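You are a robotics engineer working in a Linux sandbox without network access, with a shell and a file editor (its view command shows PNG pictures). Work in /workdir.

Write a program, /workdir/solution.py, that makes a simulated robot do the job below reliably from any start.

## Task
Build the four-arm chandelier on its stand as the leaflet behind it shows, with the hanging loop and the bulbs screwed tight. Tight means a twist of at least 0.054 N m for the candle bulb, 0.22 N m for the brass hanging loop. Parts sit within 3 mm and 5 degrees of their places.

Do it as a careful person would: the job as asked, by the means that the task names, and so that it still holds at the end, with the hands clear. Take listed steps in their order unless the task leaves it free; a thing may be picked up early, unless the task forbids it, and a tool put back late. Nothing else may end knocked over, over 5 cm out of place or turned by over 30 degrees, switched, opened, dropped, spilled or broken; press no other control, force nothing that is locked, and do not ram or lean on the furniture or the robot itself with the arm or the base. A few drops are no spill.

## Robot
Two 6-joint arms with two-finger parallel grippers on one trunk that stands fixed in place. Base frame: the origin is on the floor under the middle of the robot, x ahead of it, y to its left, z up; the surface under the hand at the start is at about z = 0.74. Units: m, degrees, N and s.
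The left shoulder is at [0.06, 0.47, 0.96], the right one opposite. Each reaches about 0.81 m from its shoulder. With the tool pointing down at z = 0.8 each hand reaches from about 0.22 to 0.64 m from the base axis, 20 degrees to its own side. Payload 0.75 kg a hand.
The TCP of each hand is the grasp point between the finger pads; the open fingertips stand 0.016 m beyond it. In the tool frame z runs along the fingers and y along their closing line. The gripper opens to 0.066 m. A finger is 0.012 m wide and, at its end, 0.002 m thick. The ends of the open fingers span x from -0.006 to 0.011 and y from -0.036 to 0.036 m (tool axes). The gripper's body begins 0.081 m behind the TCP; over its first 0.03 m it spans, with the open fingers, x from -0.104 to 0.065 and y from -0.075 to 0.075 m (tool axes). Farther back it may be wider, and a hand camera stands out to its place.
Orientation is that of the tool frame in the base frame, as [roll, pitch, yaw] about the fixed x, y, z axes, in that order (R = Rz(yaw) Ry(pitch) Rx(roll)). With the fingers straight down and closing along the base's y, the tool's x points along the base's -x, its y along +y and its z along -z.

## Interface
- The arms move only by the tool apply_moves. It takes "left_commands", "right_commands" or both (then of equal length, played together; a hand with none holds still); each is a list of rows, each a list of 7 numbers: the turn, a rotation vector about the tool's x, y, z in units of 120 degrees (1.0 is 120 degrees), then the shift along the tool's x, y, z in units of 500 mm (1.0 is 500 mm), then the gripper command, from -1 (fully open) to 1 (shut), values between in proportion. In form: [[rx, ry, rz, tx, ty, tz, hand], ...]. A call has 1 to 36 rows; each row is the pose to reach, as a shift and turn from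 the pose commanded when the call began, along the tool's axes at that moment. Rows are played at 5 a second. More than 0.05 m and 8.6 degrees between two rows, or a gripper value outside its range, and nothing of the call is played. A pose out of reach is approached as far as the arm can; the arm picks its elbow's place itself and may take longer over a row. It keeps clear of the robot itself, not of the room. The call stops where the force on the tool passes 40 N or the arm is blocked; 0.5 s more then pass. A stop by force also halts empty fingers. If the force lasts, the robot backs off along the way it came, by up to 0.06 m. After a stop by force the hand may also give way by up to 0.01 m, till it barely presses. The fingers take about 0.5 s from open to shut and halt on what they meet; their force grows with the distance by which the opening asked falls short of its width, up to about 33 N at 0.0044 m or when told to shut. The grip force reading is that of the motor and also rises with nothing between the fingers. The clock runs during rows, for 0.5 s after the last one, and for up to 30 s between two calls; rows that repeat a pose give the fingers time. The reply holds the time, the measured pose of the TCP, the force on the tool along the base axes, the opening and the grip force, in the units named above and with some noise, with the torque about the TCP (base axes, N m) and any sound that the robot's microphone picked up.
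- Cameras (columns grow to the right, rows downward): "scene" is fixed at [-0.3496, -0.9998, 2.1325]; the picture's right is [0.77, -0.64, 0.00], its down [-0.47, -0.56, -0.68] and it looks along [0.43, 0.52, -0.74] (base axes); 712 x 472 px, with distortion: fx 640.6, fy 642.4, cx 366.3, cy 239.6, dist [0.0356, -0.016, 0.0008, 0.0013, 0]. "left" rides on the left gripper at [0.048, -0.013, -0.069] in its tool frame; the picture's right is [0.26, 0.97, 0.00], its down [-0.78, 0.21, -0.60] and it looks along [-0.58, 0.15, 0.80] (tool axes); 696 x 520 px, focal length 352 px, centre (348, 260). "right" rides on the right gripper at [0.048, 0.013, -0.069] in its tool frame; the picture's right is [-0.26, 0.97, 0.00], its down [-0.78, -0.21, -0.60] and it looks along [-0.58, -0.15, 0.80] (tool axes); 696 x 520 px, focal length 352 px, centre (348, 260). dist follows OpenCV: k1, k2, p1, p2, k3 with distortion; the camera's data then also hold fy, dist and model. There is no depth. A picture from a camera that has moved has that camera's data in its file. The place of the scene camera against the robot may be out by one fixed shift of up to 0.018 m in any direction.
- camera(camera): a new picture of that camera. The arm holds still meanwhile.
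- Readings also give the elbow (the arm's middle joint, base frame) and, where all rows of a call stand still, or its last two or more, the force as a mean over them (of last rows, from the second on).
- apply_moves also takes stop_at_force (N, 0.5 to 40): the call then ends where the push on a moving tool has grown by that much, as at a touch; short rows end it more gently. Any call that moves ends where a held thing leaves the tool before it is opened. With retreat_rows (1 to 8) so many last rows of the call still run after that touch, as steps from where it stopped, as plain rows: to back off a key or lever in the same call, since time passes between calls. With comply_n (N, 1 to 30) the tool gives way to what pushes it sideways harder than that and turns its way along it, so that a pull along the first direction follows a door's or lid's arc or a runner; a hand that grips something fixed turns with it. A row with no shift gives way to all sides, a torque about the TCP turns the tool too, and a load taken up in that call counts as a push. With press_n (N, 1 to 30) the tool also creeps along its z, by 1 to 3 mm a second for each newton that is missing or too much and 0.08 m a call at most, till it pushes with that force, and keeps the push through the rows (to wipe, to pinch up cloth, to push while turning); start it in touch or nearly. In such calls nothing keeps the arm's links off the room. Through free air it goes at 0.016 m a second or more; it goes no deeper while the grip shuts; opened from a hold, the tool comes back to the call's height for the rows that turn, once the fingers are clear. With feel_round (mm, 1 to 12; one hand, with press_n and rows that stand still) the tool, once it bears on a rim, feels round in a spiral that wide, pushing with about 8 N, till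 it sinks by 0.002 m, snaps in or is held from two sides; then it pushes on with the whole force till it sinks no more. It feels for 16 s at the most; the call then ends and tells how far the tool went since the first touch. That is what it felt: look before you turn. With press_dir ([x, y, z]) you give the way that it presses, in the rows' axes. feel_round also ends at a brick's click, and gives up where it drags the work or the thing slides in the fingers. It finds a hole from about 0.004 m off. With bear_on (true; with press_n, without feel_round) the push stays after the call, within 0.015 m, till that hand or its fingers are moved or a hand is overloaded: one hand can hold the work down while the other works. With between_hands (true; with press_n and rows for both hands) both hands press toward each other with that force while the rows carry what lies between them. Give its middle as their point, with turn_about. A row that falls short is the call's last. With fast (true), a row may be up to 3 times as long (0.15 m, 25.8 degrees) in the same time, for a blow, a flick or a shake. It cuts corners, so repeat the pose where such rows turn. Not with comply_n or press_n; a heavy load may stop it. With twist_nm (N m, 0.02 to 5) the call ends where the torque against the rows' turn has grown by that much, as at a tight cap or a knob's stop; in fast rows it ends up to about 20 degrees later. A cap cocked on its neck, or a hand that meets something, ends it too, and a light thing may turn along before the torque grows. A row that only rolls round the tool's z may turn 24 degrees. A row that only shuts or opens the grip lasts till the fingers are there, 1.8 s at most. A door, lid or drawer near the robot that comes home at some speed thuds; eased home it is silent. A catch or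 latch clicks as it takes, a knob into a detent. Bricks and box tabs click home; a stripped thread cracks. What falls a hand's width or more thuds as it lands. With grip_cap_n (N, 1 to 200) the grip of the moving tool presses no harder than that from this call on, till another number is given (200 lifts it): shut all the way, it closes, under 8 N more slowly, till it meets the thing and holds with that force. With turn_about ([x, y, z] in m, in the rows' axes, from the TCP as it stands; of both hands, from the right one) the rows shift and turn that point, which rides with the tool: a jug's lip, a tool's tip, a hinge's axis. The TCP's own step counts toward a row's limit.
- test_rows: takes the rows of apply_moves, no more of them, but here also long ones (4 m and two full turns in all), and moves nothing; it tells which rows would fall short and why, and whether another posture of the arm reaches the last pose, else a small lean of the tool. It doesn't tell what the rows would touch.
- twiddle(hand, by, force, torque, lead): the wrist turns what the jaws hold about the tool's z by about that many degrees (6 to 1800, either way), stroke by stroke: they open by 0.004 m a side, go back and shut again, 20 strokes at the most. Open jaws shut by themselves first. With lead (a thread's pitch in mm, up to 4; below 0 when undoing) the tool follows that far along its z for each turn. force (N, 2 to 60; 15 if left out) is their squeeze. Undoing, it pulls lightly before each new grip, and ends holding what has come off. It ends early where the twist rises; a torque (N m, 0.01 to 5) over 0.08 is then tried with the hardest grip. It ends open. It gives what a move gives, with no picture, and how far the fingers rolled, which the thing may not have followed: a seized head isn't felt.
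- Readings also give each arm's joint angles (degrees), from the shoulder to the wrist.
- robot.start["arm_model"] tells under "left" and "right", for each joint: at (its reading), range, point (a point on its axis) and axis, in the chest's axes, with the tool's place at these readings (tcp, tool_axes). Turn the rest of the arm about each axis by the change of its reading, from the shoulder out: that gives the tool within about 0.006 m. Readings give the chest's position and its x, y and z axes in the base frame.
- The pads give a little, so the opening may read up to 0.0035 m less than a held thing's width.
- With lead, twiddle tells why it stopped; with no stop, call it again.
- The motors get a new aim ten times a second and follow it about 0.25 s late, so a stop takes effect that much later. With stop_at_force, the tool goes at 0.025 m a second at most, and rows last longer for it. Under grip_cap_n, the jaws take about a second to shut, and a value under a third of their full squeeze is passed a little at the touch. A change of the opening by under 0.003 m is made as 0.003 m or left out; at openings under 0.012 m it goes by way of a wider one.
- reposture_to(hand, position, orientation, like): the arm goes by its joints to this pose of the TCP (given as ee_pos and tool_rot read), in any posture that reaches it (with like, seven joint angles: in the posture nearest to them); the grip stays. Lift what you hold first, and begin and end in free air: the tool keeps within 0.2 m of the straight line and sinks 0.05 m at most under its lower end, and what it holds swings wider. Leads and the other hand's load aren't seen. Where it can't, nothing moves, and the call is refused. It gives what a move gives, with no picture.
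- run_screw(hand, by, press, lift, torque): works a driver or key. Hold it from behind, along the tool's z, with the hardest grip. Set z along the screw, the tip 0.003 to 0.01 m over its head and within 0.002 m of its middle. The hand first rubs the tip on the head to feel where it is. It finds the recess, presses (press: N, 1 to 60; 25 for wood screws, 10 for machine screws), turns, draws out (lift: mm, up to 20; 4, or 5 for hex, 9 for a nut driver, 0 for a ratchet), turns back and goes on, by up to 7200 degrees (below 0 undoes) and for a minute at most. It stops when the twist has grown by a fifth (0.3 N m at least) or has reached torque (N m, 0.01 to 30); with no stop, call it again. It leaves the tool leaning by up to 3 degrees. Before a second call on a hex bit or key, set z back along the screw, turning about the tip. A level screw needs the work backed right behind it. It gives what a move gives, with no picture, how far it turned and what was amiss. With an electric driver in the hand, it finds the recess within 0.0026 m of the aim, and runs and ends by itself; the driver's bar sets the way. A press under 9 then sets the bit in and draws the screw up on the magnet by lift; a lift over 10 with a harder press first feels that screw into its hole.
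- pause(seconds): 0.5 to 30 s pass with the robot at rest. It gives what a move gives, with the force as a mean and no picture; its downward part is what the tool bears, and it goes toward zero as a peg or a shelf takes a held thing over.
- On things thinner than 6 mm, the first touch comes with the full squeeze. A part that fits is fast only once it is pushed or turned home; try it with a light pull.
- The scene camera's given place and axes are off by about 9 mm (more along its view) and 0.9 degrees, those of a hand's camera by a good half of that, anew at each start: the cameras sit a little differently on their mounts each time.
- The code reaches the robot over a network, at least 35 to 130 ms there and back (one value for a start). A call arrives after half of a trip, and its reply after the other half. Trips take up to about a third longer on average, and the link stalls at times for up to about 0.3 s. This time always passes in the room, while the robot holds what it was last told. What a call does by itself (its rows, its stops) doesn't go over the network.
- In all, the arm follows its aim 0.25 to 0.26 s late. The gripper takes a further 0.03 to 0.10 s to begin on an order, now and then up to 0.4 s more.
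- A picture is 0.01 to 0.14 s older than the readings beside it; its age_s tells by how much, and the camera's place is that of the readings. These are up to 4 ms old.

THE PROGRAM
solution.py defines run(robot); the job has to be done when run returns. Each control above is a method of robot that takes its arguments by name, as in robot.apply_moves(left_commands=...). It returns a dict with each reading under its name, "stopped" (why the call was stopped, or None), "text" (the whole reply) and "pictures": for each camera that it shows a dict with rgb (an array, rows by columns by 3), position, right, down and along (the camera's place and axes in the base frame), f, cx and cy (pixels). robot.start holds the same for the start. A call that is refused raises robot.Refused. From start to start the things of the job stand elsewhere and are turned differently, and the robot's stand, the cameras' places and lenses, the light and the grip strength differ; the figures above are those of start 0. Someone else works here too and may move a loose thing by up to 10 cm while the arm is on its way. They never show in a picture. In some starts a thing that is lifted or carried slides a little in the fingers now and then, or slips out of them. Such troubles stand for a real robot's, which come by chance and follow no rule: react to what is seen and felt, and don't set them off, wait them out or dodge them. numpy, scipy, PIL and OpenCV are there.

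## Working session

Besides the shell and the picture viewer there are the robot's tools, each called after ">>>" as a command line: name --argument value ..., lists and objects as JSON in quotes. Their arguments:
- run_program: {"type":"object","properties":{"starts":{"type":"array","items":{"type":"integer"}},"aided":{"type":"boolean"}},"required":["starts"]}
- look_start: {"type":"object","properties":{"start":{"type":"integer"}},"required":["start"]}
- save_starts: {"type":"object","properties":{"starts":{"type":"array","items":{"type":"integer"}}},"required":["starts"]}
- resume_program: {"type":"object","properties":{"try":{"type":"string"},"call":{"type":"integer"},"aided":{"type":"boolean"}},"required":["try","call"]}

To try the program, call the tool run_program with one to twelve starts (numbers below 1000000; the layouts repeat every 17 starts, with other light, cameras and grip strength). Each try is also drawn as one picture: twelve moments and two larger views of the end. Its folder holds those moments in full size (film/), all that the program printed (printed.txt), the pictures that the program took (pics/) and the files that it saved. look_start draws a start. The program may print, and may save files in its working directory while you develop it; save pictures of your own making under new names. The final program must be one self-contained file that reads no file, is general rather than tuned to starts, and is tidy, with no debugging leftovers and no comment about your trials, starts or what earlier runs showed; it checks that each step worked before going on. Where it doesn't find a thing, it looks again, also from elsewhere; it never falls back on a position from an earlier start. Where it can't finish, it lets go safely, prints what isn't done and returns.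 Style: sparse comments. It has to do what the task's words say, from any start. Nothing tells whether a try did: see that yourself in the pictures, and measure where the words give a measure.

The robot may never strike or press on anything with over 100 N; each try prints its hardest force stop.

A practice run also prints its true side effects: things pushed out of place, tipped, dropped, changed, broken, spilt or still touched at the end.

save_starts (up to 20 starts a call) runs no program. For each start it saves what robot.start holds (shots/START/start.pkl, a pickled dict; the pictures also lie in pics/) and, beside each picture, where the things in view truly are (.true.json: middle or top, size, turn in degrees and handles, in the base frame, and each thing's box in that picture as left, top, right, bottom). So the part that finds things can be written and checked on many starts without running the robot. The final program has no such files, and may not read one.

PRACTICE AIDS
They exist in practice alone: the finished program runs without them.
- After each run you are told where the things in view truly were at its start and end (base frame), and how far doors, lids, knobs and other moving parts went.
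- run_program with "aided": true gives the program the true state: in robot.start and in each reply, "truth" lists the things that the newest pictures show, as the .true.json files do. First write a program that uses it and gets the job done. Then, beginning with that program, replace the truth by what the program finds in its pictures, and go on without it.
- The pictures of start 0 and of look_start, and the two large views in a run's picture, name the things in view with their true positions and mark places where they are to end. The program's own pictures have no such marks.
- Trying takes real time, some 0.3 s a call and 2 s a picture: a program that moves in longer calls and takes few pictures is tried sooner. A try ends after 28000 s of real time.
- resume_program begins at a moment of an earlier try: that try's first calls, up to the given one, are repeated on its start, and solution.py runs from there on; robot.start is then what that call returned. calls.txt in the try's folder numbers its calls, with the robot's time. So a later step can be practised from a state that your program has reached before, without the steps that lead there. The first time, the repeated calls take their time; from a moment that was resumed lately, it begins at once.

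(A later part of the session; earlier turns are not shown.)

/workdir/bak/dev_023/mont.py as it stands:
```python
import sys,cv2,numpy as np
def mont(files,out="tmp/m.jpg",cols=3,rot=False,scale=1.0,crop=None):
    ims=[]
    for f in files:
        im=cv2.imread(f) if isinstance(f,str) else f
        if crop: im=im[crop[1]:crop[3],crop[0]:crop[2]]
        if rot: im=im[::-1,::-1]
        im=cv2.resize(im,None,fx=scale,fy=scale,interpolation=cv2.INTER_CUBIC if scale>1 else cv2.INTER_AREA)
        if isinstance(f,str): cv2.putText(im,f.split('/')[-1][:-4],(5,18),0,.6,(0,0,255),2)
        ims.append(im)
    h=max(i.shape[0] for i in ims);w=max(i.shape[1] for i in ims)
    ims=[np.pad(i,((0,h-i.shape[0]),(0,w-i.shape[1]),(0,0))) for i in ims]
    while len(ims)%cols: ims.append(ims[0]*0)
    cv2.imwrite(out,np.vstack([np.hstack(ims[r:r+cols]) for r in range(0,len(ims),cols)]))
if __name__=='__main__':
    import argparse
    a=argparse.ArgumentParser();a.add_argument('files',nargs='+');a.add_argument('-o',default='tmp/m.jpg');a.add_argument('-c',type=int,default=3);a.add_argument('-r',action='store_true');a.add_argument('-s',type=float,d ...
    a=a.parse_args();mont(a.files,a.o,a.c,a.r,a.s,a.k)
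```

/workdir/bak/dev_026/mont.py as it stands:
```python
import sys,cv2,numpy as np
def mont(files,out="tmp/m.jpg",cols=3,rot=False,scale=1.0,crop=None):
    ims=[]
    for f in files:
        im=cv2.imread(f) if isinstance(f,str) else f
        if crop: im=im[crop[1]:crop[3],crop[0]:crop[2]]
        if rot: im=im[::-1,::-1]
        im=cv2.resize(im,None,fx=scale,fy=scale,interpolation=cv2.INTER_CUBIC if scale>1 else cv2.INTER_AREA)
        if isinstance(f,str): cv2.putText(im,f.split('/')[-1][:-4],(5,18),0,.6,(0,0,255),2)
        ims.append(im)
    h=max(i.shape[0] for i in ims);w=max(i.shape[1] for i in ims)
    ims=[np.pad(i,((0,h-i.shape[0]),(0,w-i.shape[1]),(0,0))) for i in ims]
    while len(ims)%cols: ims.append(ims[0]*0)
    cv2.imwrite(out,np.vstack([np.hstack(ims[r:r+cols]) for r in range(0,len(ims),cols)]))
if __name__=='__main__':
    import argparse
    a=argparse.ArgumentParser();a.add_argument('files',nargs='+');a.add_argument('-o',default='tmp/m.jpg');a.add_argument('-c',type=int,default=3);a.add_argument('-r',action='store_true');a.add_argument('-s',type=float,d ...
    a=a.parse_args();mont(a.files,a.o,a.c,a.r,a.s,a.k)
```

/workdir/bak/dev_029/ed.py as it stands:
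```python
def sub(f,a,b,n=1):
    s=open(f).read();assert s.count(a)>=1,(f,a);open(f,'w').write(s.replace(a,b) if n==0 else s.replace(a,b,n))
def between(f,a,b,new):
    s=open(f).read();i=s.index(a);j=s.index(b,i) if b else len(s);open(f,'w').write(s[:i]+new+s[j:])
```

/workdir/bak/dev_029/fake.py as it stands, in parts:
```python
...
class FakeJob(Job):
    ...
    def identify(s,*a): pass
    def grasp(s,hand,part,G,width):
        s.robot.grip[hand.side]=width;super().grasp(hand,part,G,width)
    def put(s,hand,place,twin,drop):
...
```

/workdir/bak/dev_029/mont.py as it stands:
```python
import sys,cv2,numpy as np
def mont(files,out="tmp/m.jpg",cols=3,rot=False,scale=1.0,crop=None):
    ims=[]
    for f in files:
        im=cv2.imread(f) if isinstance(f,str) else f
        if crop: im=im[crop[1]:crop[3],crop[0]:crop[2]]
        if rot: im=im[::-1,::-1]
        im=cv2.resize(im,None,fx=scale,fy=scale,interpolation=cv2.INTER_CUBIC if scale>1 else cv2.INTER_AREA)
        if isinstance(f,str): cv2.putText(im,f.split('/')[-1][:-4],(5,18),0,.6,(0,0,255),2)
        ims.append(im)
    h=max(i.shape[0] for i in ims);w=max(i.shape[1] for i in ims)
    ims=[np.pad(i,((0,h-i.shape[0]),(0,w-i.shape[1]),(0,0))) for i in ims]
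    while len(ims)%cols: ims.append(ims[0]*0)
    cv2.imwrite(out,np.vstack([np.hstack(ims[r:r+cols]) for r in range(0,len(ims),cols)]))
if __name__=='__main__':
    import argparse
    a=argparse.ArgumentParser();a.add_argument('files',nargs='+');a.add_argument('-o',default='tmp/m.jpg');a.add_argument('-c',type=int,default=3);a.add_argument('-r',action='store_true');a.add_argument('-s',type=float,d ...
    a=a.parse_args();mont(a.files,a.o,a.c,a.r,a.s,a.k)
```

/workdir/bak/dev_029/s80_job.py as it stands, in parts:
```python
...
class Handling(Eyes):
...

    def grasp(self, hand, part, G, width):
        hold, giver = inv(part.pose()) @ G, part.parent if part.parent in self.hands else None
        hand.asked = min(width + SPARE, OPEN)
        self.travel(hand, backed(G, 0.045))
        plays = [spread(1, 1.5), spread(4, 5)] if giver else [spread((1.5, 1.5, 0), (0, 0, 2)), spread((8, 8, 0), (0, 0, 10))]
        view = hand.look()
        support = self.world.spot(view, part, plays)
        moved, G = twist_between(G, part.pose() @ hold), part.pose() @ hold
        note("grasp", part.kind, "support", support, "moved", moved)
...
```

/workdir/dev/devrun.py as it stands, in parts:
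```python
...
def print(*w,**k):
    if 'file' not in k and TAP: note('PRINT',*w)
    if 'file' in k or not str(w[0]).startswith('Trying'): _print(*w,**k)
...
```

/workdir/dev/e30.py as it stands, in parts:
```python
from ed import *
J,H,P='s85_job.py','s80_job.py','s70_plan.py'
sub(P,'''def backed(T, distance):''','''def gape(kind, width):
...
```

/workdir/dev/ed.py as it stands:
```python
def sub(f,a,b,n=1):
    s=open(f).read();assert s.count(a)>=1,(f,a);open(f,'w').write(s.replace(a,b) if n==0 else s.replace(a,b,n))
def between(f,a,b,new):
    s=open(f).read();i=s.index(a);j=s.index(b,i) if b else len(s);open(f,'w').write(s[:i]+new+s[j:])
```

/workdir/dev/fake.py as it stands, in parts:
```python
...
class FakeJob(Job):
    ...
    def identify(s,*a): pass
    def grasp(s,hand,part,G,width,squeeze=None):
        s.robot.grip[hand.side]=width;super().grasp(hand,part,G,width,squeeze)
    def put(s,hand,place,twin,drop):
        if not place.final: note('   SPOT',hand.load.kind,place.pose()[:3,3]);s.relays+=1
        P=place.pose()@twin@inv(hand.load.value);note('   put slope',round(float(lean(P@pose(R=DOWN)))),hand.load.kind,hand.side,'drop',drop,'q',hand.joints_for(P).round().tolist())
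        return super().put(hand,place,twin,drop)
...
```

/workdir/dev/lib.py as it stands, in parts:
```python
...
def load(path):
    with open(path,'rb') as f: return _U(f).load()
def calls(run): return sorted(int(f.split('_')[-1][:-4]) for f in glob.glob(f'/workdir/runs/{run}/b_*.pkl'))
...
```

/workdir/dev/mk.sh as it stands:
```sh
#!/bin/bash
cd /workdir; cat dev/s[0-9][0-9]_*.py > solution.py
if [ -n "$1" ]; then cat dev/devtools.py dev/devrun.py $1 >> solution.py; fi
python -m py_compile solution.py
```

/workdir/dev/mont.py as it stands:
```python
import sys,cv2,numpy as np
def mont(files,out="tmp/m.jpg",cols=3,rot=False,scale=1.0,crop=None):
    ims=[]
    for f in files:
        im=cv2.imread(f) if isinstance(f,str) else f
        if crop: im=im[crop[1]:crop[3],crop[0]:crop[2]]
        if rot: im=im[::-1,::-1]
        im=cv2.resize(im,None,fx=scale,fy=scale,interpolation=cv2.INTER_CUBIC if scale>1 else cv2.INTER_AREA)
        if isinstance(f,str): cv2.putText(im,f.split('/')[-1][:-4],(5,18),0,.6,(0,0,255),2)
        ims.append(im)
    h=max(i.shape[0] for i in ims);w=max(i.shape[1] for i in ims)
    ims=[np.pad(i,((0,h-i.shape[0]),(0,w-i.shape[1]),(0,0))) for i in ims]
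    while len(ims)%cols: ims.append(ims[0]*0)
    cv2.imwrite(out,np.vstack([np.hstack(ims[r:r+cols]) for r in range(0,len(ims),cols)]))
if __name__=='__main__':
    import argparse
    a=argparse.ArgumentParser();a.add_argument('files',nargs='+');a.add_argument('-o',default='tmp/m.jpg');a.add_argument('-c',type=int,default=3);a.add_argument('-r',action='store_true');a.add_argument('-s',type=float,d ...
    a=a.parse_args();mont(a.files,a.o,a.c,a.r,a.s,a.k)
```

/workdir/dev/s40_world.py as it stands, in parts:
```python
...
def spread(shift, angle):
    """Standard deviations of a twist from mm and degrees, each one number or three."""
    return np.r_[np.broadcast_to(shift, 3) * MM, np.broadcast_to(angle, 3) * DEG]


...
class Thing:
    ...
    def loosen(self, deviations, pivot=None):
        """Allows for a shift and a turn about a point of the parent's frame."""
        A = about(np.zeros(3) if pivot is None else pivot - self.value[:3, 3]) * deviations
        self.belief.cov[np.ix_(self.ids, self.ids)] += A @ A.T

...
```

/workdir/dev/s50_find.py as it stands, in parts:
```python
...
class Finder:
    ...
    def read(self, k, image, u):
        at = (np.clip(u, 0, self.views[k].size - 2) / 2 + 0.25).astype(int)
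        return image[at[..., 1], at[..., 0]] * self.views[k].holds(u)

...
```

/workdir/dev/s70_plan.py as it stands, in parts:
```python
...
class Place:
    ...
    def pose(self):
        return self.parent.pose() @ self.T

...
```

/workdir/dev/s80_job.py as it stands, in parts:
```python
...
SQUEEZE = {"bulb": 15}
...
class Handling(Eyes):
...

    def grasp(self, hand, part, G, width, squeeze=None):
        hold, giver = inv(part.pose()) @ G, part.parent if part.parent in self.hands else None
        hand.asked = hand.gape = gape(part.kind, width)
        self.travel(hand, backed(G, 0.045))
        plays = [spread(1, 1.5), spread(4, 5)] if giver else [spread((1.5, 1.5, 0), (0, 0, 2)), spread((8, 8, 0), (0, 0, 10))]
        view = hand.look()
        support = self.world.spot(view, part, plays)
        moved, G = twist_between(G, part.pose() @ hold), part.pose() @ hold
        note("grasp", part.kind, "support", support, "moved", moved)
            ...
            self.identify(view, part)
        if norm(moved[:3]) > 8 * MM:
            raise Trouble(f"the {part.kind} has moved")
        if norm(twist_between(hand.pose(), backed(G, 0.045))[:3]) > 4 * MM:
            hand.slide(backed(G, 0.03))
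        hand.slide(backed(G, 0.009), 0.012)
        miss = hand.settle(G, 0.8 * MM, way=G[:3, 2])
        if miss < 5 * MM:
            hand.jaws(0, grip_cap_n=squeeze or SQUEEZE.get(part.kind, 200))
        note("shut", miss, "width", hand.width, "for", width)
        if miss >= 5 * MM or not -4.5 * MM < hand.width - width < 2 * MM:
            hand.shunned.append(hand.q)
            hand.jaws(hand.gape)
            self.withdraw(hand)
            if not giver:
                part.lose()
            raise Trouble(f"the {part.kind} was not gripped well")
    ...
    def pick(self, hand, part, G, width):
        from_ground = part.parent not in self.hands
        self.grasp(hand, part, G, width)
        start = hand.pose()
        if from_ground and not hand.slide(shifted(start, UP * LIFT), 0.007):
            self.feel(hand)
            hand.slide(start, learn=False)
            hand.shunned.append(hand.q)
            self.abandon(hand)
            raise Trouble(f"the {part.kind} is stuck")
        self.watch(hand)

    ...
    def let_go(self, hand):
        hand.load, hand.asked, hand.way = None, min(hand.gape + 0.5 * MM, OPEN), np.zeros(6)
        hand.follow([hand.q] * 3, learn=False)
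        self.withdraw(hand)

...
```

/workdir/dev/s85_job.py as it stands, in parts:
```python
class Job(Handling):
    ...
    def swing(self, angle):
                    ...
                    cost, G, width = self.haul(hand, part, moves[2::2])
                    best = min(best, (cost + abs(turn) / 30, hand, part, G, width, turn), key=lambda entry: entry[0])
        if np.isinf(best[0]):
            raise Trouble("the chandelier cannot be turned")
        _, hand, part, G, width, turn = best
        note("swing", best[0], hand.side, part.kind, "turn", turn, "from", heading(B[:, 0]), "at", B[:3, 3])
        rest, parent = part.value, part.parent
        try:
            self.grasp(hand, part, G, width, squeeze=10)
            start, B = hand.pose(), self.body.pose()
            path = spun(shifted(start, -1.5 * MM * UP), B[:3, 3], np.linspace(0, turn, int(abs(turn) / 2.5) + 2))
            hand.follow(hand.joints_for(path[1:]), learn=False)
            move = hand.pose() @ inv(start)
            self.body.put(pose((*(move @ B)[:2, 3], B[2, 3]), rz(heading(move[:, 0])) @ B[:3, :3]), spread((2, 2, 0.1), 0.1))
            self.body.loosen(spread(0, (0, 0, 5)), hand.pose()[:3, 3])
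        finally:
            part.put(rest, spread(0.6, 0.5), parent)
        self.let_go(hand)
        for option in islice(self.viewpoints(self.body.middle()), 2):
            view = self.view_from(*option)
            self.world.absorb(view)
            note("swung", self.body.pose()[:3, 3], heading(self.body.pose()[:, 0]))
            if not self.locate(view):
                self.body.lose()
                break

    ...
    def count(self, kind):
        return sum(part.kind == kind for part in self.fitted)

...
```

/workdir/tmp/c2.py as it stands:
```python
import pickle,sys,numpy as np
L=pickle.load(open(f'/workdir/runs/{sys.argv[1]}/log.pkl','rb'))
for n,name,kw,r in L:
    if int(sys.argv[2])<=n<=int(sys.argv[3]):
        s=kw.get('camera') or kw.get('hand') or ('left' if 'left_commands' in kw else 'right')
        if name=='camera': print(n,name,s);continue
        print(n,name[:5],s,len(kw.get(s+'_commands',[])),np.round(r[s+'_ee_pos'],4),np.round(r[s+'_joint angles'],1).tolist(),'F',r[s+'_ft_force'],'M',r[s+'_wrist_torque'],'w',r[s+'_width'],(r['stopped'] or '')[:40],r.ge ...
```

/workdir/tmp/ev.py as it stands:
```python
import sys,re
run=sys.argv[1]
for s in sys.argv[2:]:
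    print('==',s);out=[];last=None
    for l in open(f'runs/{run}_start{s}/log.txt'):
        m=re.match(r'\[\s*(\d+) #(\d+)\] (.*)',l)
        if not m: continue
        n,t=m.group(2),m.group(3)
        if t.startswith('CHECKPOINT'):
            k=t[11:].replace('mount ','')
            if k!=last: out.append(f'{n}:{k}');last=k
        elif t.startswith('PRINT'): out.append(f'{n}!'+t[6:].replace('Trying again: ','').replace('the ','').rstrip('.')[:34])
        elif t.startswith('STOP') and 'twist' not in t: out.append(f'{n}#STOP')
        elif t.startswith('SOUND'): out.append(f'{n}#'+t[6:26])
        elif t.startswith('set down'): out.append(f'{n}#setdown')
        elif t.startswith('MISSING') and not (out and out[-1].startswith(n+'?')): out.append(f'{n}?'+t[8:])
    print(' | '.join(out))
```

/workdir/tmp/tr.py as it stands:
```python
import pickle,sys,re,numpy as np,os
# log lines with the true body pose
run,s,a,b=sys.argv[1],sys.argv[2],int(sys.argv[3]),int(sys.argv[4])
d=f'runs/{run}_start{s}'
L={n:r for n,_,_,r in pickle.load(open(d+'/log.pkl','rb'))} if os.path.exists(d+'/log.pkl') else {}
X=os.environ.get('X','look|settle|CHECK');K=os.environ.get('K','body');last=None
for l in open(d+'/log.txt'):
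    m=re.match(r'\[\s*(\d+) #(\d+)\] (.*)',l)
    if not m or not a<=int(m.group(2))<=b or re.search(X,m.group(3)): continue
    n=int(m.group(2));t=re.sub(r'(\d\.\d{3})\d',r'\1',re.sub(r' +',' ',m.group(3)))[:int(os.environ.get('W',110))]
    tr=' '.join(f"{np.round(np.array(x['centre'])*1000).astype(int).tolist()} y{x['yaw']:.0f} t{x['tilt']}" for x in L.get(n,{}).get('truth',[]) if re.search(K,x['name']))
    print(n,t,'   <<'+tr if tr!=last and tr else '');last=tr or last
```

View /workdir/tmp/m.jpg

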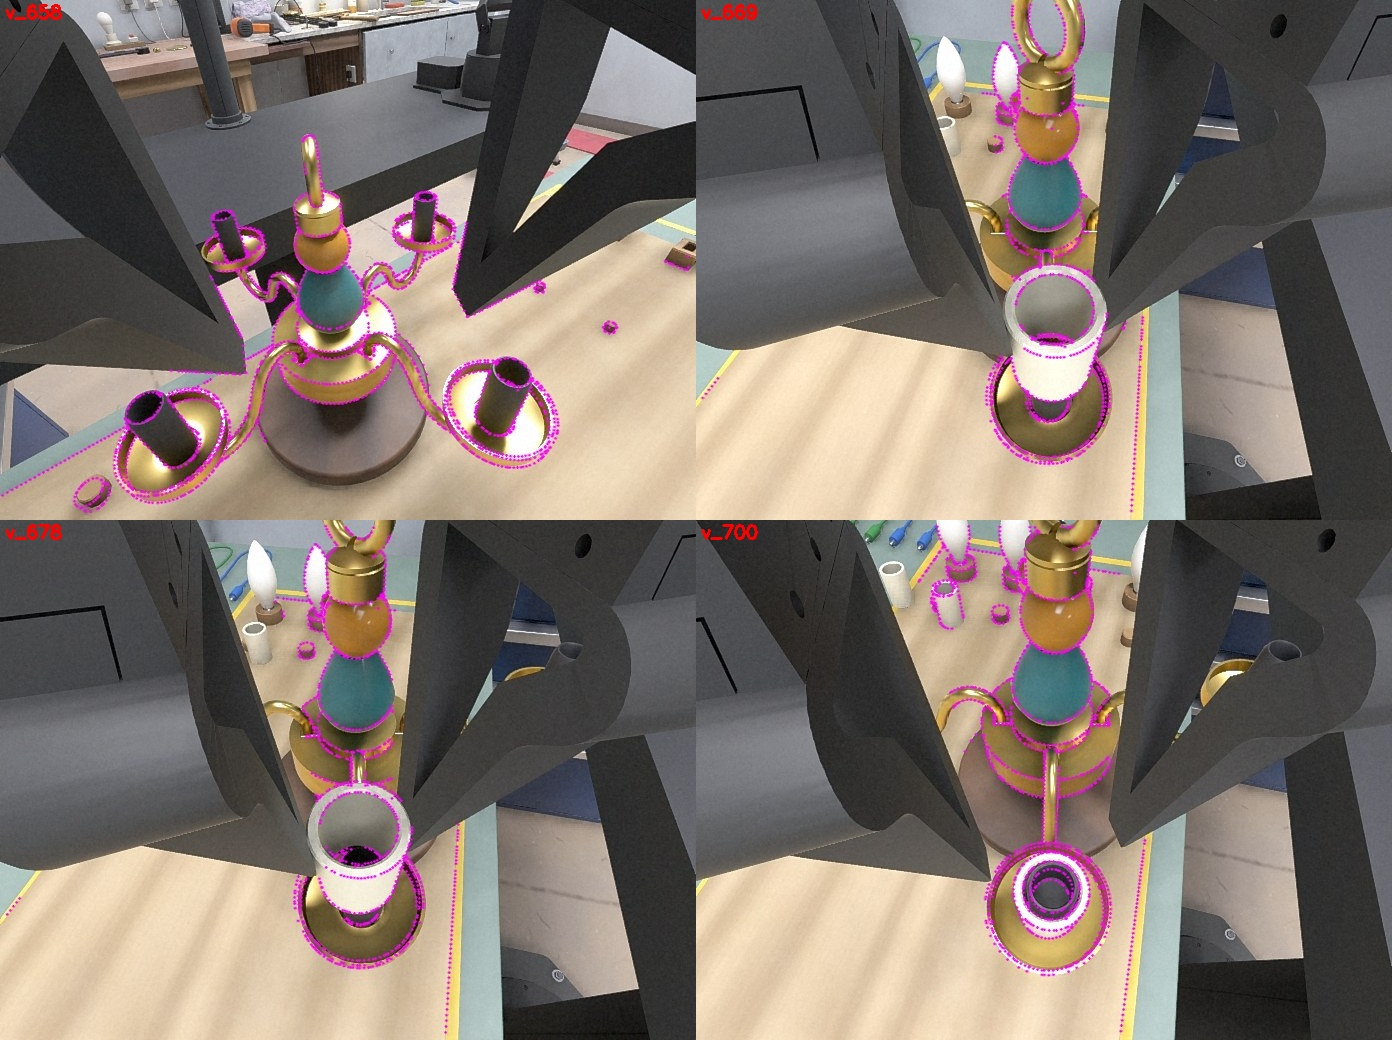

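```bash
cd /workdir/dev; cat > e31.py <<'E'
from ed import *
J,H='s85_job.py','s80_job.py'
sub(H,'def grasp(self, hand, part, G, width, squeeze=None):','def grasp(self, hand, part, G, width):')
sub(H,'squeeze or SQUEEZE','SQUEEZE')
sub(J,'self.grasp(hand, part, G, width, squeeze=10)','self.grasp(hand, part, G, width)')
sub(J,'spread(0, (0, 0, 5)), hand.pose()[:3, 3])','spread(0, (0, 0, 10)), hand.pose()[:3, 3])')
sub(J,'''            part.put(rest, spread(0.6, 0.5), parent)
        self.let_go(hand)
''','''            part.put(rest, spread(0.6, 0.5), parent)
        for part in self.fitted:
            part.loosen(spread(0.4, (0.4, 0.4, 1)))
        self.let_go(hand)
''')
sub('fake.py',"def grasp(s,hand,part,G,width,squeeze=None):\n        s.robot.grip[hand.side]=width;super().grasp(hand,part,G,width,squeeze)","def grasp(s,hand,part,G,width):\n        s.robot.grip[hand.side]=width;super().grasp(hand,part,G,width)")
E
python e31.py; cd ..; export OMP_NUM_THREADS=1 OPENBLAS_NUM_THREADS=1; YAW=0 python dev/fake.py 9 | grep -E "SUMM|Err|swing"; cat > tmp/e.py <<'E'
CAP=280
STOP_AFTER=lambda job,kind: kind=='arm' and job.count('arm')>=2
E
dev/mk.sh tmp/e.py
```

```text
[ 252   4.2] swing 1.450 right arm turn 43.491 from 36.299 at [ 0.427 -0.215  0.752]
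SUMMARY 9 fitted 20 sim 1072 calls 466 looks 175 relays 7 cpu 10
```

>>> run_program --starts '[111,103,105,110]' --aided true

```text
start 111: the program ran to its end; ended at 461 s after 249 calls; force stops 0; side effects: none; picture: runs/031_start111/film.png
truly, at the start (base frame, m): brass chandelier body middle [0.594, -0.048, 0.848], turned -89.0 degrees; curved brass arm middle [0.427, 0.263, 0.793], turned -89.0 degrees; brass drip pan middle [0.417, -0.171, 0.759], turned 146.0 degrees; ivory candle sleeve middle [0.634, -0.333, 0.772], turned 36.0 degrees; curved brass arm middle [0.51, 0.241, 0.793], turned 115.0 degrees; brass drip pan middle [0.439, -0.255, 0.759], turned 74.0 degrees; ivory candle sleeve middle [0.439, -0.454, 0.76], turned 86.0 degrees; curved brass arm middle [0.577, 0.264, 0.793], turned -89.0 degrees; brass drip pan middle [0.581, -0.233, 0.759], turned -89.0 degrees; ivory candle sleeve middle [0.648, -0.451, 0.76], turned -174.0 degrees; curved brass arm middle [0.65, 0.265, 0.793], turned -89.0 degrees; brass drip pan middle [0.672, -0.179, 0.759], turned -98.0 degrees; ivory candle sleeve middle [0.544, -0.478, 0.753], turned -177.0 degrees; brass clamping plate middle [0.376, 0.066, 0.756], turned 99.0 degrees; teal baluster middle [0.4, -0.029, 0.778], turned 22.0 degrees; amber bead middle [0.596, 0.12, 0.767], turned -176.0 degrees
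truly, at the end (base frame, m): brass chandelier body middle [0.432, -0.215, 0.848], turned -64.0 degrees; curved brass arm middle [0.505, -0.241, 0.855], turned -19.0 degrees; brass drip pan middle [0.475, -0.524, 0.747], turned 160.0 degrees; ivory candle sleeve middle [0.634, -0.333, 0.772], turned 36.0 degrees; curved brass arm middle [0.457, -0.142, 0.855], turned 71.0 degrees; brass drip pan middle [0.407, -0.569, 0.747], turned 136.0 degrees; ivory candle sleeve middle [0.439, -0.454, 0.76], turned 86.0 degrees; curved brass arm middle [0.577, 0.264, 0.793], turned -89.0 degrees; brass drip pan middle [0.61, -0.521, 0.747], turned -88.0 degrees; ivory candle sleeve middle [0.648, -0.451, 0.76], turned -174.0 degrees; curved brass arm middle [0.65, 0.265, 0.793], turned -90.0 degrees; brass drip pan middle [0.543, -0.569, 0.747], turned -58.0 degrees; ivory candle sleeve middle [0.544, -0.478, 0.753], turned -177.0 degrees; brass clamping plate middle [0.376, 0.066, 0.756], turned 99.0 degrees; teal baluster middle [0.4, -0.029, 0.778], turned 22.0 degrees; amber bead middle [0.596, 0.119, 0.767], turned -176.0 degrees

start 103: the program ran to its end; ended at 410 s after 221 calls; force stops 0; side effects: none; picture: runs/031_start103/film.png
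truly, at the start (base frame, m): brass chandelier body middle [0.495, -0.105, 0.848], turned -90.0 degrees; curved brass arm middle [0.331, 0.207, 0.793], turned -90.0 degrees; brass drip pan middle [0.324, -0.135, 0.759], turned -108.0 degrees; ivory candle sleeve middle [0.364, -0.384, 0.772], turned 65.0 degrees; curved brass arm middle [0.406, 0.207, 0.793], turned -90.0 degrees; brass drip pan middle [0.378, -0.232, 0.759], turned -30.0 degrees; ivory candle sleeve middle [0.59, -0.376, 0.772], turned -71.0 degrees; curved brass arm middle [0.488, 0.191, 0.793], turned 83.0 degrees; brass drip pan middle [0.48, -0.29, 0.759], turned -90.0 degrees; ivory candle sleeve middle [0.48, -0.37, 0.772], turned -90.0 degrees; curved brass arm middle [0.554, 0.207, 0.793], turned -90.0 degrees; brass drip pan middle [0.558, -0.25, 0.759], turned 16.0 degrees; ivory candle sleeve middle [0.423, -0.517, 0.76], turned -96.0 degrees; brass clamping plate middle [0.33, 0.08, 0.758], turned -90.0 degrees; teal baluster middle [0.303, -0.012, 0.778], turned -64.0 degrees; amber bead middle [0.48, 0.08, 0.767], turned -90.0 degrees
truly, at the end (base frame, m): brass chandelier body middle [0.364, -0.162, 0.848], turned -49.0 degrees; curved brass arm middle [0.441, -0.168, 0.855], turned -4.0 degrees; brass drip pan middle [0.508, -0.535, 0.747], turned 13.0 degrees; ivory candle sleeve middle [0.364, -0.384, 0.772], turned 65.0 degrees; curved brass arm middle [0.37, -0.084, 0.855], turned 86.0 degrees; ivory candle sleeve middle [0.59, -0.376, 0.772], turned -71.0 degrees; curved brass arm middle [0.478, 0.207, 0.793], turned -90.0 degrees; curved brass arm middle [0.553, 0.207, 0.793], turned -90.0 degrees; brass clamping plate middle [0.33, 0.08, 0.758], turned -90.0 degrees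; teal baluster middle [0.303, -0.012, 0.778], turned -64.0 degrees; amber bead middle [0.48, 0.08, 0.767], turned -90.0 degrees; candle bulb middle [0.33, -0.44, 0.8], turned -90.0 degrees; candle bulb middle [0.48, -0.44, 0.8], turned -90.0 degrees; candle bulb middle [0.555, -0.44, 0.8], turned -90.0 degrees; brass hanging loop middle [0.555, 0.08, 0.779], turned -90.0 degrees; chandelier kit board middle [0.445, -0.105, 0.756], turned -90.0 degrees

start 105: the program ran to its end; ended at 343 s after 197 calls; force stops 0; side effects: none; picture: runs/031_start105/film.png
truly, at the start (base frame, m): brass chandelier body middle [0.495, -0.055, 0.848], turned -90.0 degrees; curved brass arm middle [0.331, 0.257, 0.793], turned -90.0 degrees; brass drip pan middle [0.32, 0.028, 0.759], turned -25.0 degrees; ivory candle sleeve middle [0.356, -0.327, 0.772], turned -151.0 degrees; curved brass arm middle [0.406, 0.257, 0.793], turned -90.0 degrees; brass drip pan middle [0.461, -0.475, 0.747], turned -136.0 degrees; ivory candle sleeve middle [0.463, -0.298, 0.772], turned 97.0 degrees; curved brass arm middle [0.481, 0.257, 0.793], turned -90.0 degrees; brass drip pan middle [0.441, -0.185, 0.759], turned 50.0 degrees; ivory candle sleeve middle [0.304, -0.32, 0.772], turned -130.0 degrees; curved brass arm middle [0.552, 0.259, 0.793], turned -66.0 degrees; brass drip pan middle [0.581, -0.221, 0.759], turned 44.0 degrees; ivory candle sleeve middle [0.665, -0.386, 0.754], turned -130.0 degrees; brass clamping plate middle [0.33, 0.13, 0.758], turned -90.0 degrees; teal baluster middle [0.352, -0.139, 0.778], turned 147.0 degrees; amber bead middle [0.49, 0.076, 0.767], turned -48.0 degrees
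truly, at the end (base frame, m): brass chandelier body middle [0.373, -0.148, 0.848], turned -128.0 degrees; curved brass arm middle [0.364, -0.071, 0.855], turned 97.0 degrees; brass drip pan middle [0.32, 0.028, 0.759], turned -25.0 degrees; ivory candle sleeve middle [0.439, -0.553, 0.76], turned -160.0 degrees; curved brass arm middle [0.45, -0.138, 0.855], turned 7.0 degrees; brass drip pan middle [0.461, -0.475, 0.747], turned -136.0 degrees; ivory candle sleeve middle [0.304, -0.32, 0.772], turned -130.0 degrees; curved brass arm middle [0.554, 0.257, 0.793], turned -89.0 degrees; brass drip pan middle [0.581, -0.221, 0.759], turned 44.0 degrees; ivory candle sleeve middle [0.665, -0.386, 0.754], turned -130.0 degrees; brass clamping plate middle [0.33, 0.13, 0.758], turned -90.0 degrees; amber bead middle [0.49, 0.076, 0.767], turned -48.0 degrees; candle bulb middle [0.33, -0.39, 0.8], turned -90.0 degrees; candle bulb middle [0.405, -0.39, 0.8], turned -90.0 degrees; candle bulb middle [0.48, -0.39, 0.8], turned -90.0 degrees; brass hanging loop middle [0.571, 0.137, 0.779], turned 177.0 degrees

start 110: the program ran to its end; ended at 392 s after 225 calls; force stops 0; side effects: none; picture: runs/031_start110/film.png
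truly, at the start (base frame, m): brass chandelier body middle [0.535, -0.054, 0.848], turned -90.0 degrees; curved brass arm middle [0.349, 0.276, 0.793], turned -96.0 degrees; brass drip pan middle [0.408, -0.124, 0.759], turned -131.0 degrees; ivory candle sleeve middle [0.538, -0.338, 0.772], turned 127.0 degrees; curved brass arm middle [0.446, 0.258, 0.793], turned -90.0 degrees; brass drip pan middle [0.326, -0.104, 0.759], turned 87.0 degrees; ivory candle sleeve middle [0.352, -0.484, 0.753], turned 179.0 degrees; curved brass arm middle [0.521, 0.258, 0.793], turned -90.0 degrees; brass drip pan middle [0.475, -0.483, 0.747], turned 13.0 degrees; ivory candle sleeve middle [0.483, -0.319, 0.772], turned -21.0 degrees; curved brass arm middle [0.595, 0.258, 0.793], turned -90.0 degrees; brass drip pan middle [0.612, -0.221, 0.759], turned 18.0 degrees; ivory candle sleeve middle [0.428, -0.297, 0.772], turned -1.0 degrees; brass clamping plate middle [0.354, 0.08, 0.758], turned -15.0 degrees; teal baluster middle [0.369, -0.029, 0.778], turned -111.0 degrees; amber bead middle [0.533, 0.09, 0.767], turned 137.0 degrees
truly, at the end (base frame, m): brass chandelier body middle [0.403, -0.175, 0.848], turned -57.0 degrees; curved brass arm middle [0.479, -0.191, 0.855], turned -12.0 degrees; brass drip pan middle [0.569, -0.484, 0.747], turned -127.0 degrees; ivory candle sleeve middle [0.538, -0.338, 0.772], turned 127.0 degrees; curved brass arm middle [0.419, -0.099, 0.855], turned 78.0 degrees; ivory candle sleeve middle [0.352, -0.484, 0.753], turned 179.0 degrees; curved brass arm middle [0.522, 0.258, 0.793], turned -90.0 degrees; ivory candle sleeve middle [0.483, -0.319, 0.772], turned -21.0 degrees; curved brass arm middle [0.594, 0.258, 0.793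], turned -90.0 degrees; brass drip pan middle [0.612, -0.221, 0.759], turned 18.0 degrees; brass clamping plate middle [0.354, 0.08, 0.758], turned -15.0 degrees; teal baluster middle [0.369, -0.029, 0.778], turned -111.0 degrees; amber bead middle [0.533, 0.09, 0.767], turned 137.0 degrees; candle bulb middle [0.37, -0.389, 0.8], turned -90.0 degrees; candle bulb middle [0.52, -0.389, 0.8], turned -90.0 degrees; candle bulb middle [0.595, -0.389, 0.8], turned -90.0 degrees
```

```bash
cd /workdir; python tmp/ev.py 031 111 103 105 110; for s in 111 103 105 110; do grep -h "berth\|drag\|found body\|swing\|swung" runs/031_start$s/log.txt | cut -c1-120; done
```

```text
== 111
55:body | 58!pan is not where it was | 113:room | 143:arm 0 | 203:arm 1
== 103
28?baluster | 95:body | 142:room | 142:arm 0 | 177:arm 1
== 105
55:body | 104:room | 118:arm 0 | 159:arm 1
== 110
51!arm has slid in fingers | 68!arm has slid in fingers | 88:body | 135:room | 135:arm 0 | 191:arm 1
[  46 #28] found body [ 0.594 -0.045  0.752] lean 0.2000 yaw -44 score 0.7100
[ 115 #55] berth [ 0.428 -0.218  0.752] from [ 0.594 -0.045  0.752] cost 6.4992
[ 202 #96] drag 1.6073 right 44.8824 turn 33.1293 yaw to be -10.6096
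[ 246 #113] found body [ 0.429 -0.214  0.752] lean 0.1000 yaw -27 score 0.8800
[ 366 #189] swing 0.5527 right arm turn 16.5548 from -26.7678 at [ 0.429 -0.214  0.752]
[ 383 #201] swung [ 0.433 -0.213  0.752] -18.6883
[ 391 #203] swung [ 0.434 -0.214  0.752] -18.4901
[  44 #28] found body [ 0.5   -0.105  0.752] lean 0.3000 yaw -45 score 0.5500
[ 185 #95] berth [ 0.365 -0.165  0.752] from [ 0.5   -0.105  0.752] cost 1.6707
[ 243 #125] drag 0.1693 right 14.4665 turn 44.8532 yaw to be -0.0592
[ 280 #142] found body [ 0.369 -0.162  0.752] lean 0.2000 yaw -5 score 0.8500
[  45 #28] found body [ 0.493 -0.054  0.752] lean 0.2000 yaw -45 score 0.6500
[ 106 #55] berth [ 0.357 -0.144  0.752] from [ 0.493 -0.054  0.752] cost 1.9114
[ 162 #87] drag 0.2444 right 14.8539 turn -42.0133 yaw to be -87.3429
[ 196 #104] found body [ 0.37  -0.146  0.752] lean 0.2000 yaw 6 score 0.8900
[  46 #28] found body [ 0.53  -0.052  0.752] lean 0.2000 yaw -45 score 0.7200
[ 145 #88] berth [ 0.39  -0.183  0.752] from [ 0.53  -0.052  0.752] cost 2.4709
[ 200 #118] drag 0.6922 right 29.8637 turn 41.0860 yaw to be -3.9560
[ 239 #135] found body [ 0.391 -0.175  0.752] lean 0.2000 yaw -23 score 0.8200
[ 310 #179] swing 0.6614 right arm turn 19.7926 from -23.1042 at [ 0.39  -0.176  0.752]
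[ 326 #189] swung [ 0.397 -0.174  0.752] -11.7329
[ 334 #191] swung [ 0.398 -0.174  0.752] -11.5433
```

```bash
cd /workdir; for d in runs/02[0-9]_start* runs/03*_start*; do [ -f $d/log.txt ] && grep -H "slipped out\|left the tool\|SOUND\|has slid\|is not where it was\.\|not recognised" $d/log.txt | sed 's/runs\///; s/log.txt://; s/PRINT Trying again: //' | cut -c1-110; done | awk '{print}' | head -70
```

```text
025_start11/[  80 #30] the pan is not where it was.
025_start5/[ 121 #63] the arm has slid in the fingers.
025_start5/[ 554 #336] the arm has slid in the fingers.
026_start1/[ 491 #296] the arm has slid in the fingers.
026_start1/[ 623 #404] the plate has slid in the fingers.
026_start1/[ 639 #418] the plate has slid in the fingers.
026_start1/[ 649 #428] the plate has slid in the fingers.
026_start1/[ 832 #557] the plate is not recognised in the fingers.
026_start1/[ 883 #589] the plate has slid in the fingers.
026_start1/[ 894 #599] the plate has slid in the fingers.
026_start1/[ 926 #619] the plate is not recognised in the fingers.
026_start10/[ 160 #59] the pan is not where it was.
026_start10/[ 270 #115] STOP apply_moves {} stopped in row 33 (right hand): the held thing left the tool; the 
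026_start10/[ 715 #396] STOP apply_moves {} stopped in row 6 (left hand): the held thing left the tool; the co
026_start10/[ 716 #397] the loop slipped out of the fingers.
026_start10/[1368 #733] STOP apply_moves {} stopped in row 29 (right hand): the held thing left the tool; the 
026_start10/[1370 #734] the bulb slipped out of the fingers.
026_start10/[1392 #744] the bulb has slid in the fingers.
026_start10/[1591 #815] the body is not where it was.
026_start10/[1984 #977] the bulb slipped out of the fingers.
026_start15/[ 634 #350] STOP apply_moves {} stopped in row 6 (right hand): the held thing left the tool; the c
026_start15/[ 635 #351] the baluster slipped out of the fingers.
026_start15/[ 656 #360] the baluster is not where it was.
026_start15/[ 934 #520] STOP apply_moves {} stopped in row 34 (right hand): the held thing left the tool; the 
026_start15/[ 936 #521] the loop slipped out of the fingers.
026_start16/[ 302 #200] the arm has slid in the fingers.
026_start16/[ 329 #229] the arm has slid in the fingers.
026_start16/[ 732 #575] the arm has slid in the fingers.
026_start16/[ 741 #579] STOP apply_moves {} stopped in row 5 (left hand): the held thing left the tool; the co
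026_start16/[ 751 #583] the arm slipped out of the fingers.
026_start16/[ 825 #635] the arm has slid in the fingers.
026_start16/[ 900 #689] the arm has slid in the fingers.
026_start3/[1373 #745] the bulb slipped out of the fingers.
026_start4/[ 250 #111] the pan is not where it was.
026_start4/[1150 #687] the sleeve has slid in the fingers.
026_start7/[ 207 #99] the pan is not where it was.
026_start7/[ 966 #558] the body is not where it was.
026_start9/[ 582 #329] the arm is not recognised in the fingers.
029_start110/[ 768 #449] the pan is not where it was.
029_start111/[  98 #38] the arm has slid in the fingers.
029_start118/[ 169 #79] the pan is not where it was.
030_start118/[1038 #589] STOP apply_moves {} stopped in row 7 (right hand): the held thing left the tool; the 
031_start110/[ 105 #51] the arm has slid in the fingers.
031_start110/[ 123 #68] the arm has slid in the fingers.
031_start111/[ 123 #58] the pan is not where it was.
```

```bash
cd /workdir; K='baluster' W=120 python tmp/tr.py 026 15 340 362 | cut -c1-170; echo; K='loop' W=120 python tmp/tr.py 026 10 388 404 | cut -c1-170; echo; K='loop' W=120 python tmp/tr.py 026 15 512 524 | cut -c1-170; python tmp/c2.py 026_start15 347 351 | cut -c1-200
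```

```text
340 sunk plate 0.848 depth 0.009 droop -0.263 off [-0. -0.001] w 0.000 
341 down plate height 0.011 drop 0.012 
344 rests plate 0 0.782 [ 0. -0.3 1.7 0.3 -0. 0. ] 
344 plan baluster right cost 0.000 take 0.000 grip 11 fit 
346 grasp baluster support 0.704 moved [ 0.4 0.2 0. 0. 0. -0.2] 
349 shut 0.000 width 0.045 for 0.045 
350 STOP apply_moves {} stopped in row 6 (right hand): the held thing left the tool; the commanded pose is now the measured  
351 PRINT Trying again: the baluster slipped out of the fingers. 
358 found baluster [ 0.529 -0.271 0.751] lean 1.200 yaw -6 score 0.790 
358 plan baluster right cost 0.000 take 0.000 grip 11 fit 
360 grasp baluster support 0.088 moved [-0. 0. 0. 0. -0. -0.] 
360 PRINT Trying again: the baluster is not where it was. 

389 grasp loop support 0.843 moved [-1.7 0.2 0. -0. -0. -0.6] 
395 shut 0.001 width 0.036 for 0.036 
396 STOP apply_moves {} stopped in row 6 (left hand): the held thing left the tool; the commanded pose is now the measured o 
397 PRINT Trying again: the loop slipped out of the fingers. 
404 found loop [0.557 0.127 0.752] lean 0.100 yaw 90 score 0.720 
404 plan loop left cost 3.598 take 0.062 grip 15 put 

512 rests loop 0 0.818 [ 0.4 1.4 6.6 -0.2 0.3 13. ] 
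515 grasp loop support 0.790 moved [ 0.6 -2.6 -2.2 0.4 0.2 0.2] 
518 shut 0.000 width 0.004 for 0.006 
519 sunk loop 0.838 depth 0.007 droop -1.391 off [ 0.001 -0.001] w 0.000 
520 STOP apply_moves {} stopped in row 34 (right hand): the held thing left the tool; the commanded pose is now the measured 
521 PRINT Trying again: the loop slipped out of the fingers. Traceback (most recent call last):
  File "/workdir/tmp/c2.py", line 2, in <module>
    L=pickle.load(open(f'/workdir/runs/{sys.argv[1]}/log.pkl','rb'))
                  ~~~~^^^^^^^^^^^^^^^^^^^^^^^^^^^^^^^^^^^^^^^^^^^^^
FileNotFoundError: [Errno 2] No such file or directory: '/workdir/runs/026_start15/log.pkl'
```

```bash
cd /workdir; cat tmp/sv.py | head -40; cat tmp/fd.py | head -40; for d in runs/0*_start*; do [ -f $d/log.txt ] && grep -H "MISSING arm\|found arm.*lean [4-9][0-9]\|found arm.*lean 1[0-9][0-9]" $d/log.txt | sed 's/runs\///; s/log.txt://' | cut -c1-110 | uniq; done | head -40; du -sh runs; df -h /workdir | tail -1
```

```text
exec(open('dev/lib.py').read())
for run in sys.argv[1:]:
    S=[snap(run,n) for n in calls(run)[:12]]
    world=S[0][0];H={m.side:m for m in world.belief.members if isinstance(m,Limb)}
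    V={s:[v for _,h,v in S if h.side==s] for s in H}
    for s in H:
        for v in V[s]: v.hand=H[s]
    views=[v for p in zip_longest(*V.values()) for v in p if v]
    for v in views: world.absorb(v,tray_hint(v,world.tray))
    for v in views: world.absorb(v);v.gap_maps=None;v.channels=None;v.outlines=v.support=None
    dump((world,views),f'tmp/sv_{run}.pkl');print(run,world.tray.pose()[:3,3])
exec(open('dev/lib.py').read())
DEBUG=bool(os.environ.get('D'))
for run in sys.argv[1:]:
    t0=time.process_time();world,views=load(f'tmp/sv_{run}.pkl');out=[]
    for v in views: Picture.__init__(v,dict(rgb=v.rgb,f=v.f,cx=v.centre[0]+.5,cy=v.centre[1]+.5))
    E=Eyes.__new__(Eyes);E.world=world;E.find(views,apply(world.tray.pose(),grid((-0.21,-0.56),(0.29,0.5))))
    s=int(run.split('start')[1])%17
    d=json.load(open(glob.glob(f'shots/{s}/pics/*scene*.true.json')[0]));d=d if isinstance(d,list) else d.get('things',d)
    left=[p for p in world.parts if p.known];sc=[]
    for t in d:
        k=NAMES.get(t['name'])
        if not k: continue
        c=np.array(t['centre']);P=[p for p in left if p.kind==k];p=min(P,key=lambda p:norm(p.middle()-c),default=None)
        if p is None or norm(p.middle()-c)>.02: out.append(f"MISS {k}{(c*1000).round()} t{t['tilt']}");continue
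        left.remove(p);l=lean(p.pose());l=min(l,180-l) if k in('sleeve','bead') else l;tt=min(t['tilt'],180-t['tilt']) if k in('sleeve','bead') else t['tilt']
        if abs(l-tt)>6: out.append(f"TILT {k}{(c*1000).round()} {t['tilt']}->{l:.0f} s{p.score:.2f}")
        elif p.score<.55: out.append(f"low {k} t{tt} {p.score:.2f}")
        if k=='body': out.append(f"yaw {wrap(heading(p.pose()[:,0])-t['yaw']-45,90):.1f}")
    out+=[f"EXTRA {p.kind}{(p.middle()*1000).round()} l{lean(p.pose()):.0f} s{p.score:.2f}" for p in left if p.kind not in('bulb','loop') or p.score<.55]
    out+=[f'no {p.kind}' for p in world.parts if not p.known and p.kind in('bulb','loop')]
    print(run[4:],f'{time.process_time()-t0:.0f}s',*out,sep=' | ',flush=True)
025_start11/[ 488 #260] found arm [ 0.329 -0.295  0.756] lean 53.8000 yaw 112 score 0.6700
026_start9/[ 597 #335] MISSING arm
026_start9/[ 618 #341] MISSING arm
026_start9/[ 684 #366] MISSING arm
026_start9/[ 762 #392] MISSING arm
026_start9/[ 813 #400] MISSING arm
026_start9/[ 832 #407] MISSING arm
026_start9/[ 883 #432] MISSING arm
026_start9/[ 962 #458] MISSING arm
026_start9/[1007 #465] MISSING arm
026_start9/[1035 #471] MISSING arm
026_start9/[1095 #496] found arm [ 0.695 -0.095  0.762] lean 121.9000 yaw -124 score 0.4200
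026_start9/[1136 #502] MISSING arm
026_start9/[1155 #508] MISSING arm
026_start9/[1258 #534] MISSING arm
026_start9/[1344 #560] MISSING arm
026_start9/[1388 #566] MISSING arm
026_start9/[1405 #572] MISSING arm
026_start9/[1471 #598] MISSING arm
026_start9/[1553 #624] MISSING arm
026_start9/[1597 #630] MISSING arm
026_start9/[1614 #636] MISSING arm
026_start9/[1678 #662] MISSING arm
026_start9/[1764 #688] MISSING arm
026_start9/[1807 #694] MISSING arm
026_start9/[1830 #700] MISSING arm
026_start9/[1896 #726] MISSING arm
026_start9/[1984 #752] MISSING arm
026_start9/[2028 #758] MISSING arm
026_start9/[2046 #764] MISSING arm
026_start9/[2117 #790] MISSING arm
026_start9/[2206 #816] MISSING arm
9.8G	runs
/dev/vda        252G   13G   69G  16% /
```

```bash
cd /workdir; ls runs/026_start9 | grep -c "^b_"; ls runs/026_start9 | grep -v "^[bvc][_p]" | tr '\n' ' '; python - <<'E'
exec(open('dev/lib.py').read())
print([n for n in calls('026_start9') if 325<n<400])
E
python dev/mont.py runs/026_start9/v_33[1-9].jpg runs/026_start9/v_341.jpg -c 3 -s 0.66
```

```text
313
calls.txt film film.png log.pkl log.txt pics printed.txt solution.py [331, 333, 335, 337, 339, 341, 343, 345, 347, 349, 351, 353, 356, 358, 360, 362, 364, 366, 369, 371, 373, 375, 377, 379, 382, 384, 386, 388, 390, 392, 394, 397]
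```

View /workdir/tmp/m.jpg

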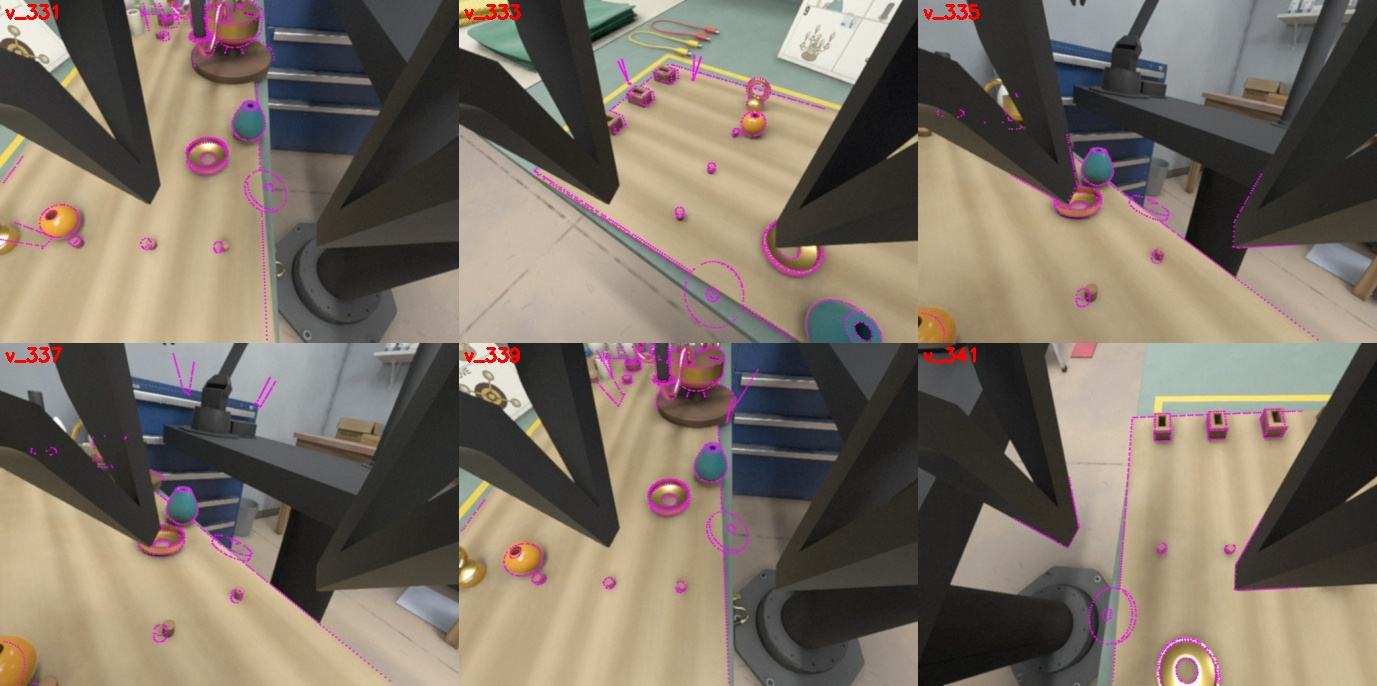

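```bash
cd /workdir; python - <<'E'
import pickle,numpy as np
L=pickle.load(open('runs/026_start9/log.pkl','rb'))
for n,a,b,r in L:
    if n in (326,329,331,335,341,366,496):
        print(n,[(x['centre'],x['tilt'],x['yaw']) for x in r.get('truth',[]) if 'arm' in x['name']])
E
```

```text
326 [([0.491, -0.246, 0.855], 1, -17.0), ([0.44, -0.148, 0.855], 1, 73.0), ([0.394, -0.297, 0.855], 1, -107.0), ([0.384, 0.117, 0.834], 63, -8.0)]
329 [([0.491, -0.246, 0.855], 1, -17.0), ([0.44, -0.148, 0.855], 1, 73.0), ([0.394, -0.297, 0.855], 1, -107.0), ([0.222, -0.033, 0.054], 98, 110.0)]
331 [([0.491, -0.246, 0.855], 1, -17.0), ([0.44, -0.148, 0.855], 1, 73.0), ([0.394, -0.297, 0.855], 1, -107.0), ([0.222, -0.033, 0.054], 98, 110.0)]
335 [([0.491, -0.246, 0.855], 1, -17.0), ([0.44, -0.148, 0.855], 1, 73.0), ([0.394, -0.297, 0.855], 1, -107.0), ([0.222, -0.033, 0.054], 98, 110.0)]
341 [([0.491, -0.246, 0.855], 1, -17.0), ([0.44, -0.148, 0.855], 1, 73.0), ([0.394, -0.297, 0.855], 1, -107.0), ([0.222, -0.033, 0.054], 98, 110.0)]
366 [([0.491, -0.246, 0.855], 1, -17.0), ([0.44, -0.148, 0.855], 1, 73.0), ([0.394, -0.297, 0.855], 1, -107.0), ([0.222, -0.033, 0.054], 98, 110.0)]
496 [([0.491, -0.246, 0.855], 1, -17.0), ([0.44, -0.148, 0.855], 1, 73.0), ([0.394, -0.297, 0.855], 1, -107.0), ([0.222, -0.033, 0.054], 98, 110.0)]
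```

```bash
cd /workdir; ls runs/026_start15 | grep -v "^[bvc][_p]" | tr '\n' ' '; grep -h "baluster" runs/026_start15/log.txt | grep -v "   look" | cut -c1-130 | head -24; python dev/mont.py runs/026_start15/v_346.jpg runs/026_start15/v_354.jpg runs/026_start15/v_358.jpg runs/026_start15/v_360.jpg runs/026_start10/v_389.jpg runs/026_start10/v_400.jpg -c 3 -s 0.66
```

```text
log.txt pics printed.txt solution.py [  45 #28] found baluster [ 0.317 -0.041  0.753] lean 0.6000 yaw -2 score 0.5700
[ 242 #109] plan baluster right cost 3.3378 take 0.0001 grip 11 put
[ 249 #111] grasp baluster support 0.7635 moved [-0.   0.1  0.1  0.  -0.1  0. ]
[ 259 #121] watch baluster 0.7458 [ 0.6 -0.2  0.3  0.8  0.   0.3]
[ 259 #121] deliver baluster right 3.3391 put
[ 269 #124] watch baluster 0.7194 [-0.1 -0.1  0.   0.1 -0.3 -0.1]
[ 272 #126] down baluster height -0.0007 drop 0
[ 275 #129] rests baluster 0 0.7082 [-0.9  3.1  0.1  0.2  0.5  0. ]
[ 378 #179] room baluster 0.0003 0.0250
[ 621 #344] CHECKPOINT mount baluster 0
[ 621 #344] plan baluster right cost 0.0003 take 0.0003 grip 11 fit
[ 627 #346] grasp baluster support 0.7049 moved [ 0.4  0.2  0.   0.   0.  -0.2]
[ 635 #351] PRINT Trying again: the baluster slipped out of the fingers.
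[ 635 #351] CHECKPOINT mount baluster 0
[ 647 #358] found baluster [ 0.529 -0.271  0.751] lean 1.2000 yaw -6 score 0.7900
[ 647 #358] CHECKPOINT mount baluster 0
[ 647 #358] plan baluster right cost 0.0004 take 0.0004 grip 11 fit
[ 656 #360] grasp baluster support 0.0880 moved [-0.  0.  0.  0. -0. -0.]
[ 656 #360] PRINT Trying again: the baluster is not where it was.
[ 656 #360] CHECKPOINT mount baluster 0
[ 673 #366] found baluster [ 0.558 -0.282  0.751] lean 0.7000 yaw -11 score 0.8000
[ 673 #366] CHECKPOINT mount baluster 0
[ 673 #366] plan baluster right cost 0.0001 take 0.0001 grip 11 fit
[ 680 #368] grasp baluster support 0.7528 moved [ 0.2 -0.3  0.1 -0.1  0.1  0. ]
```

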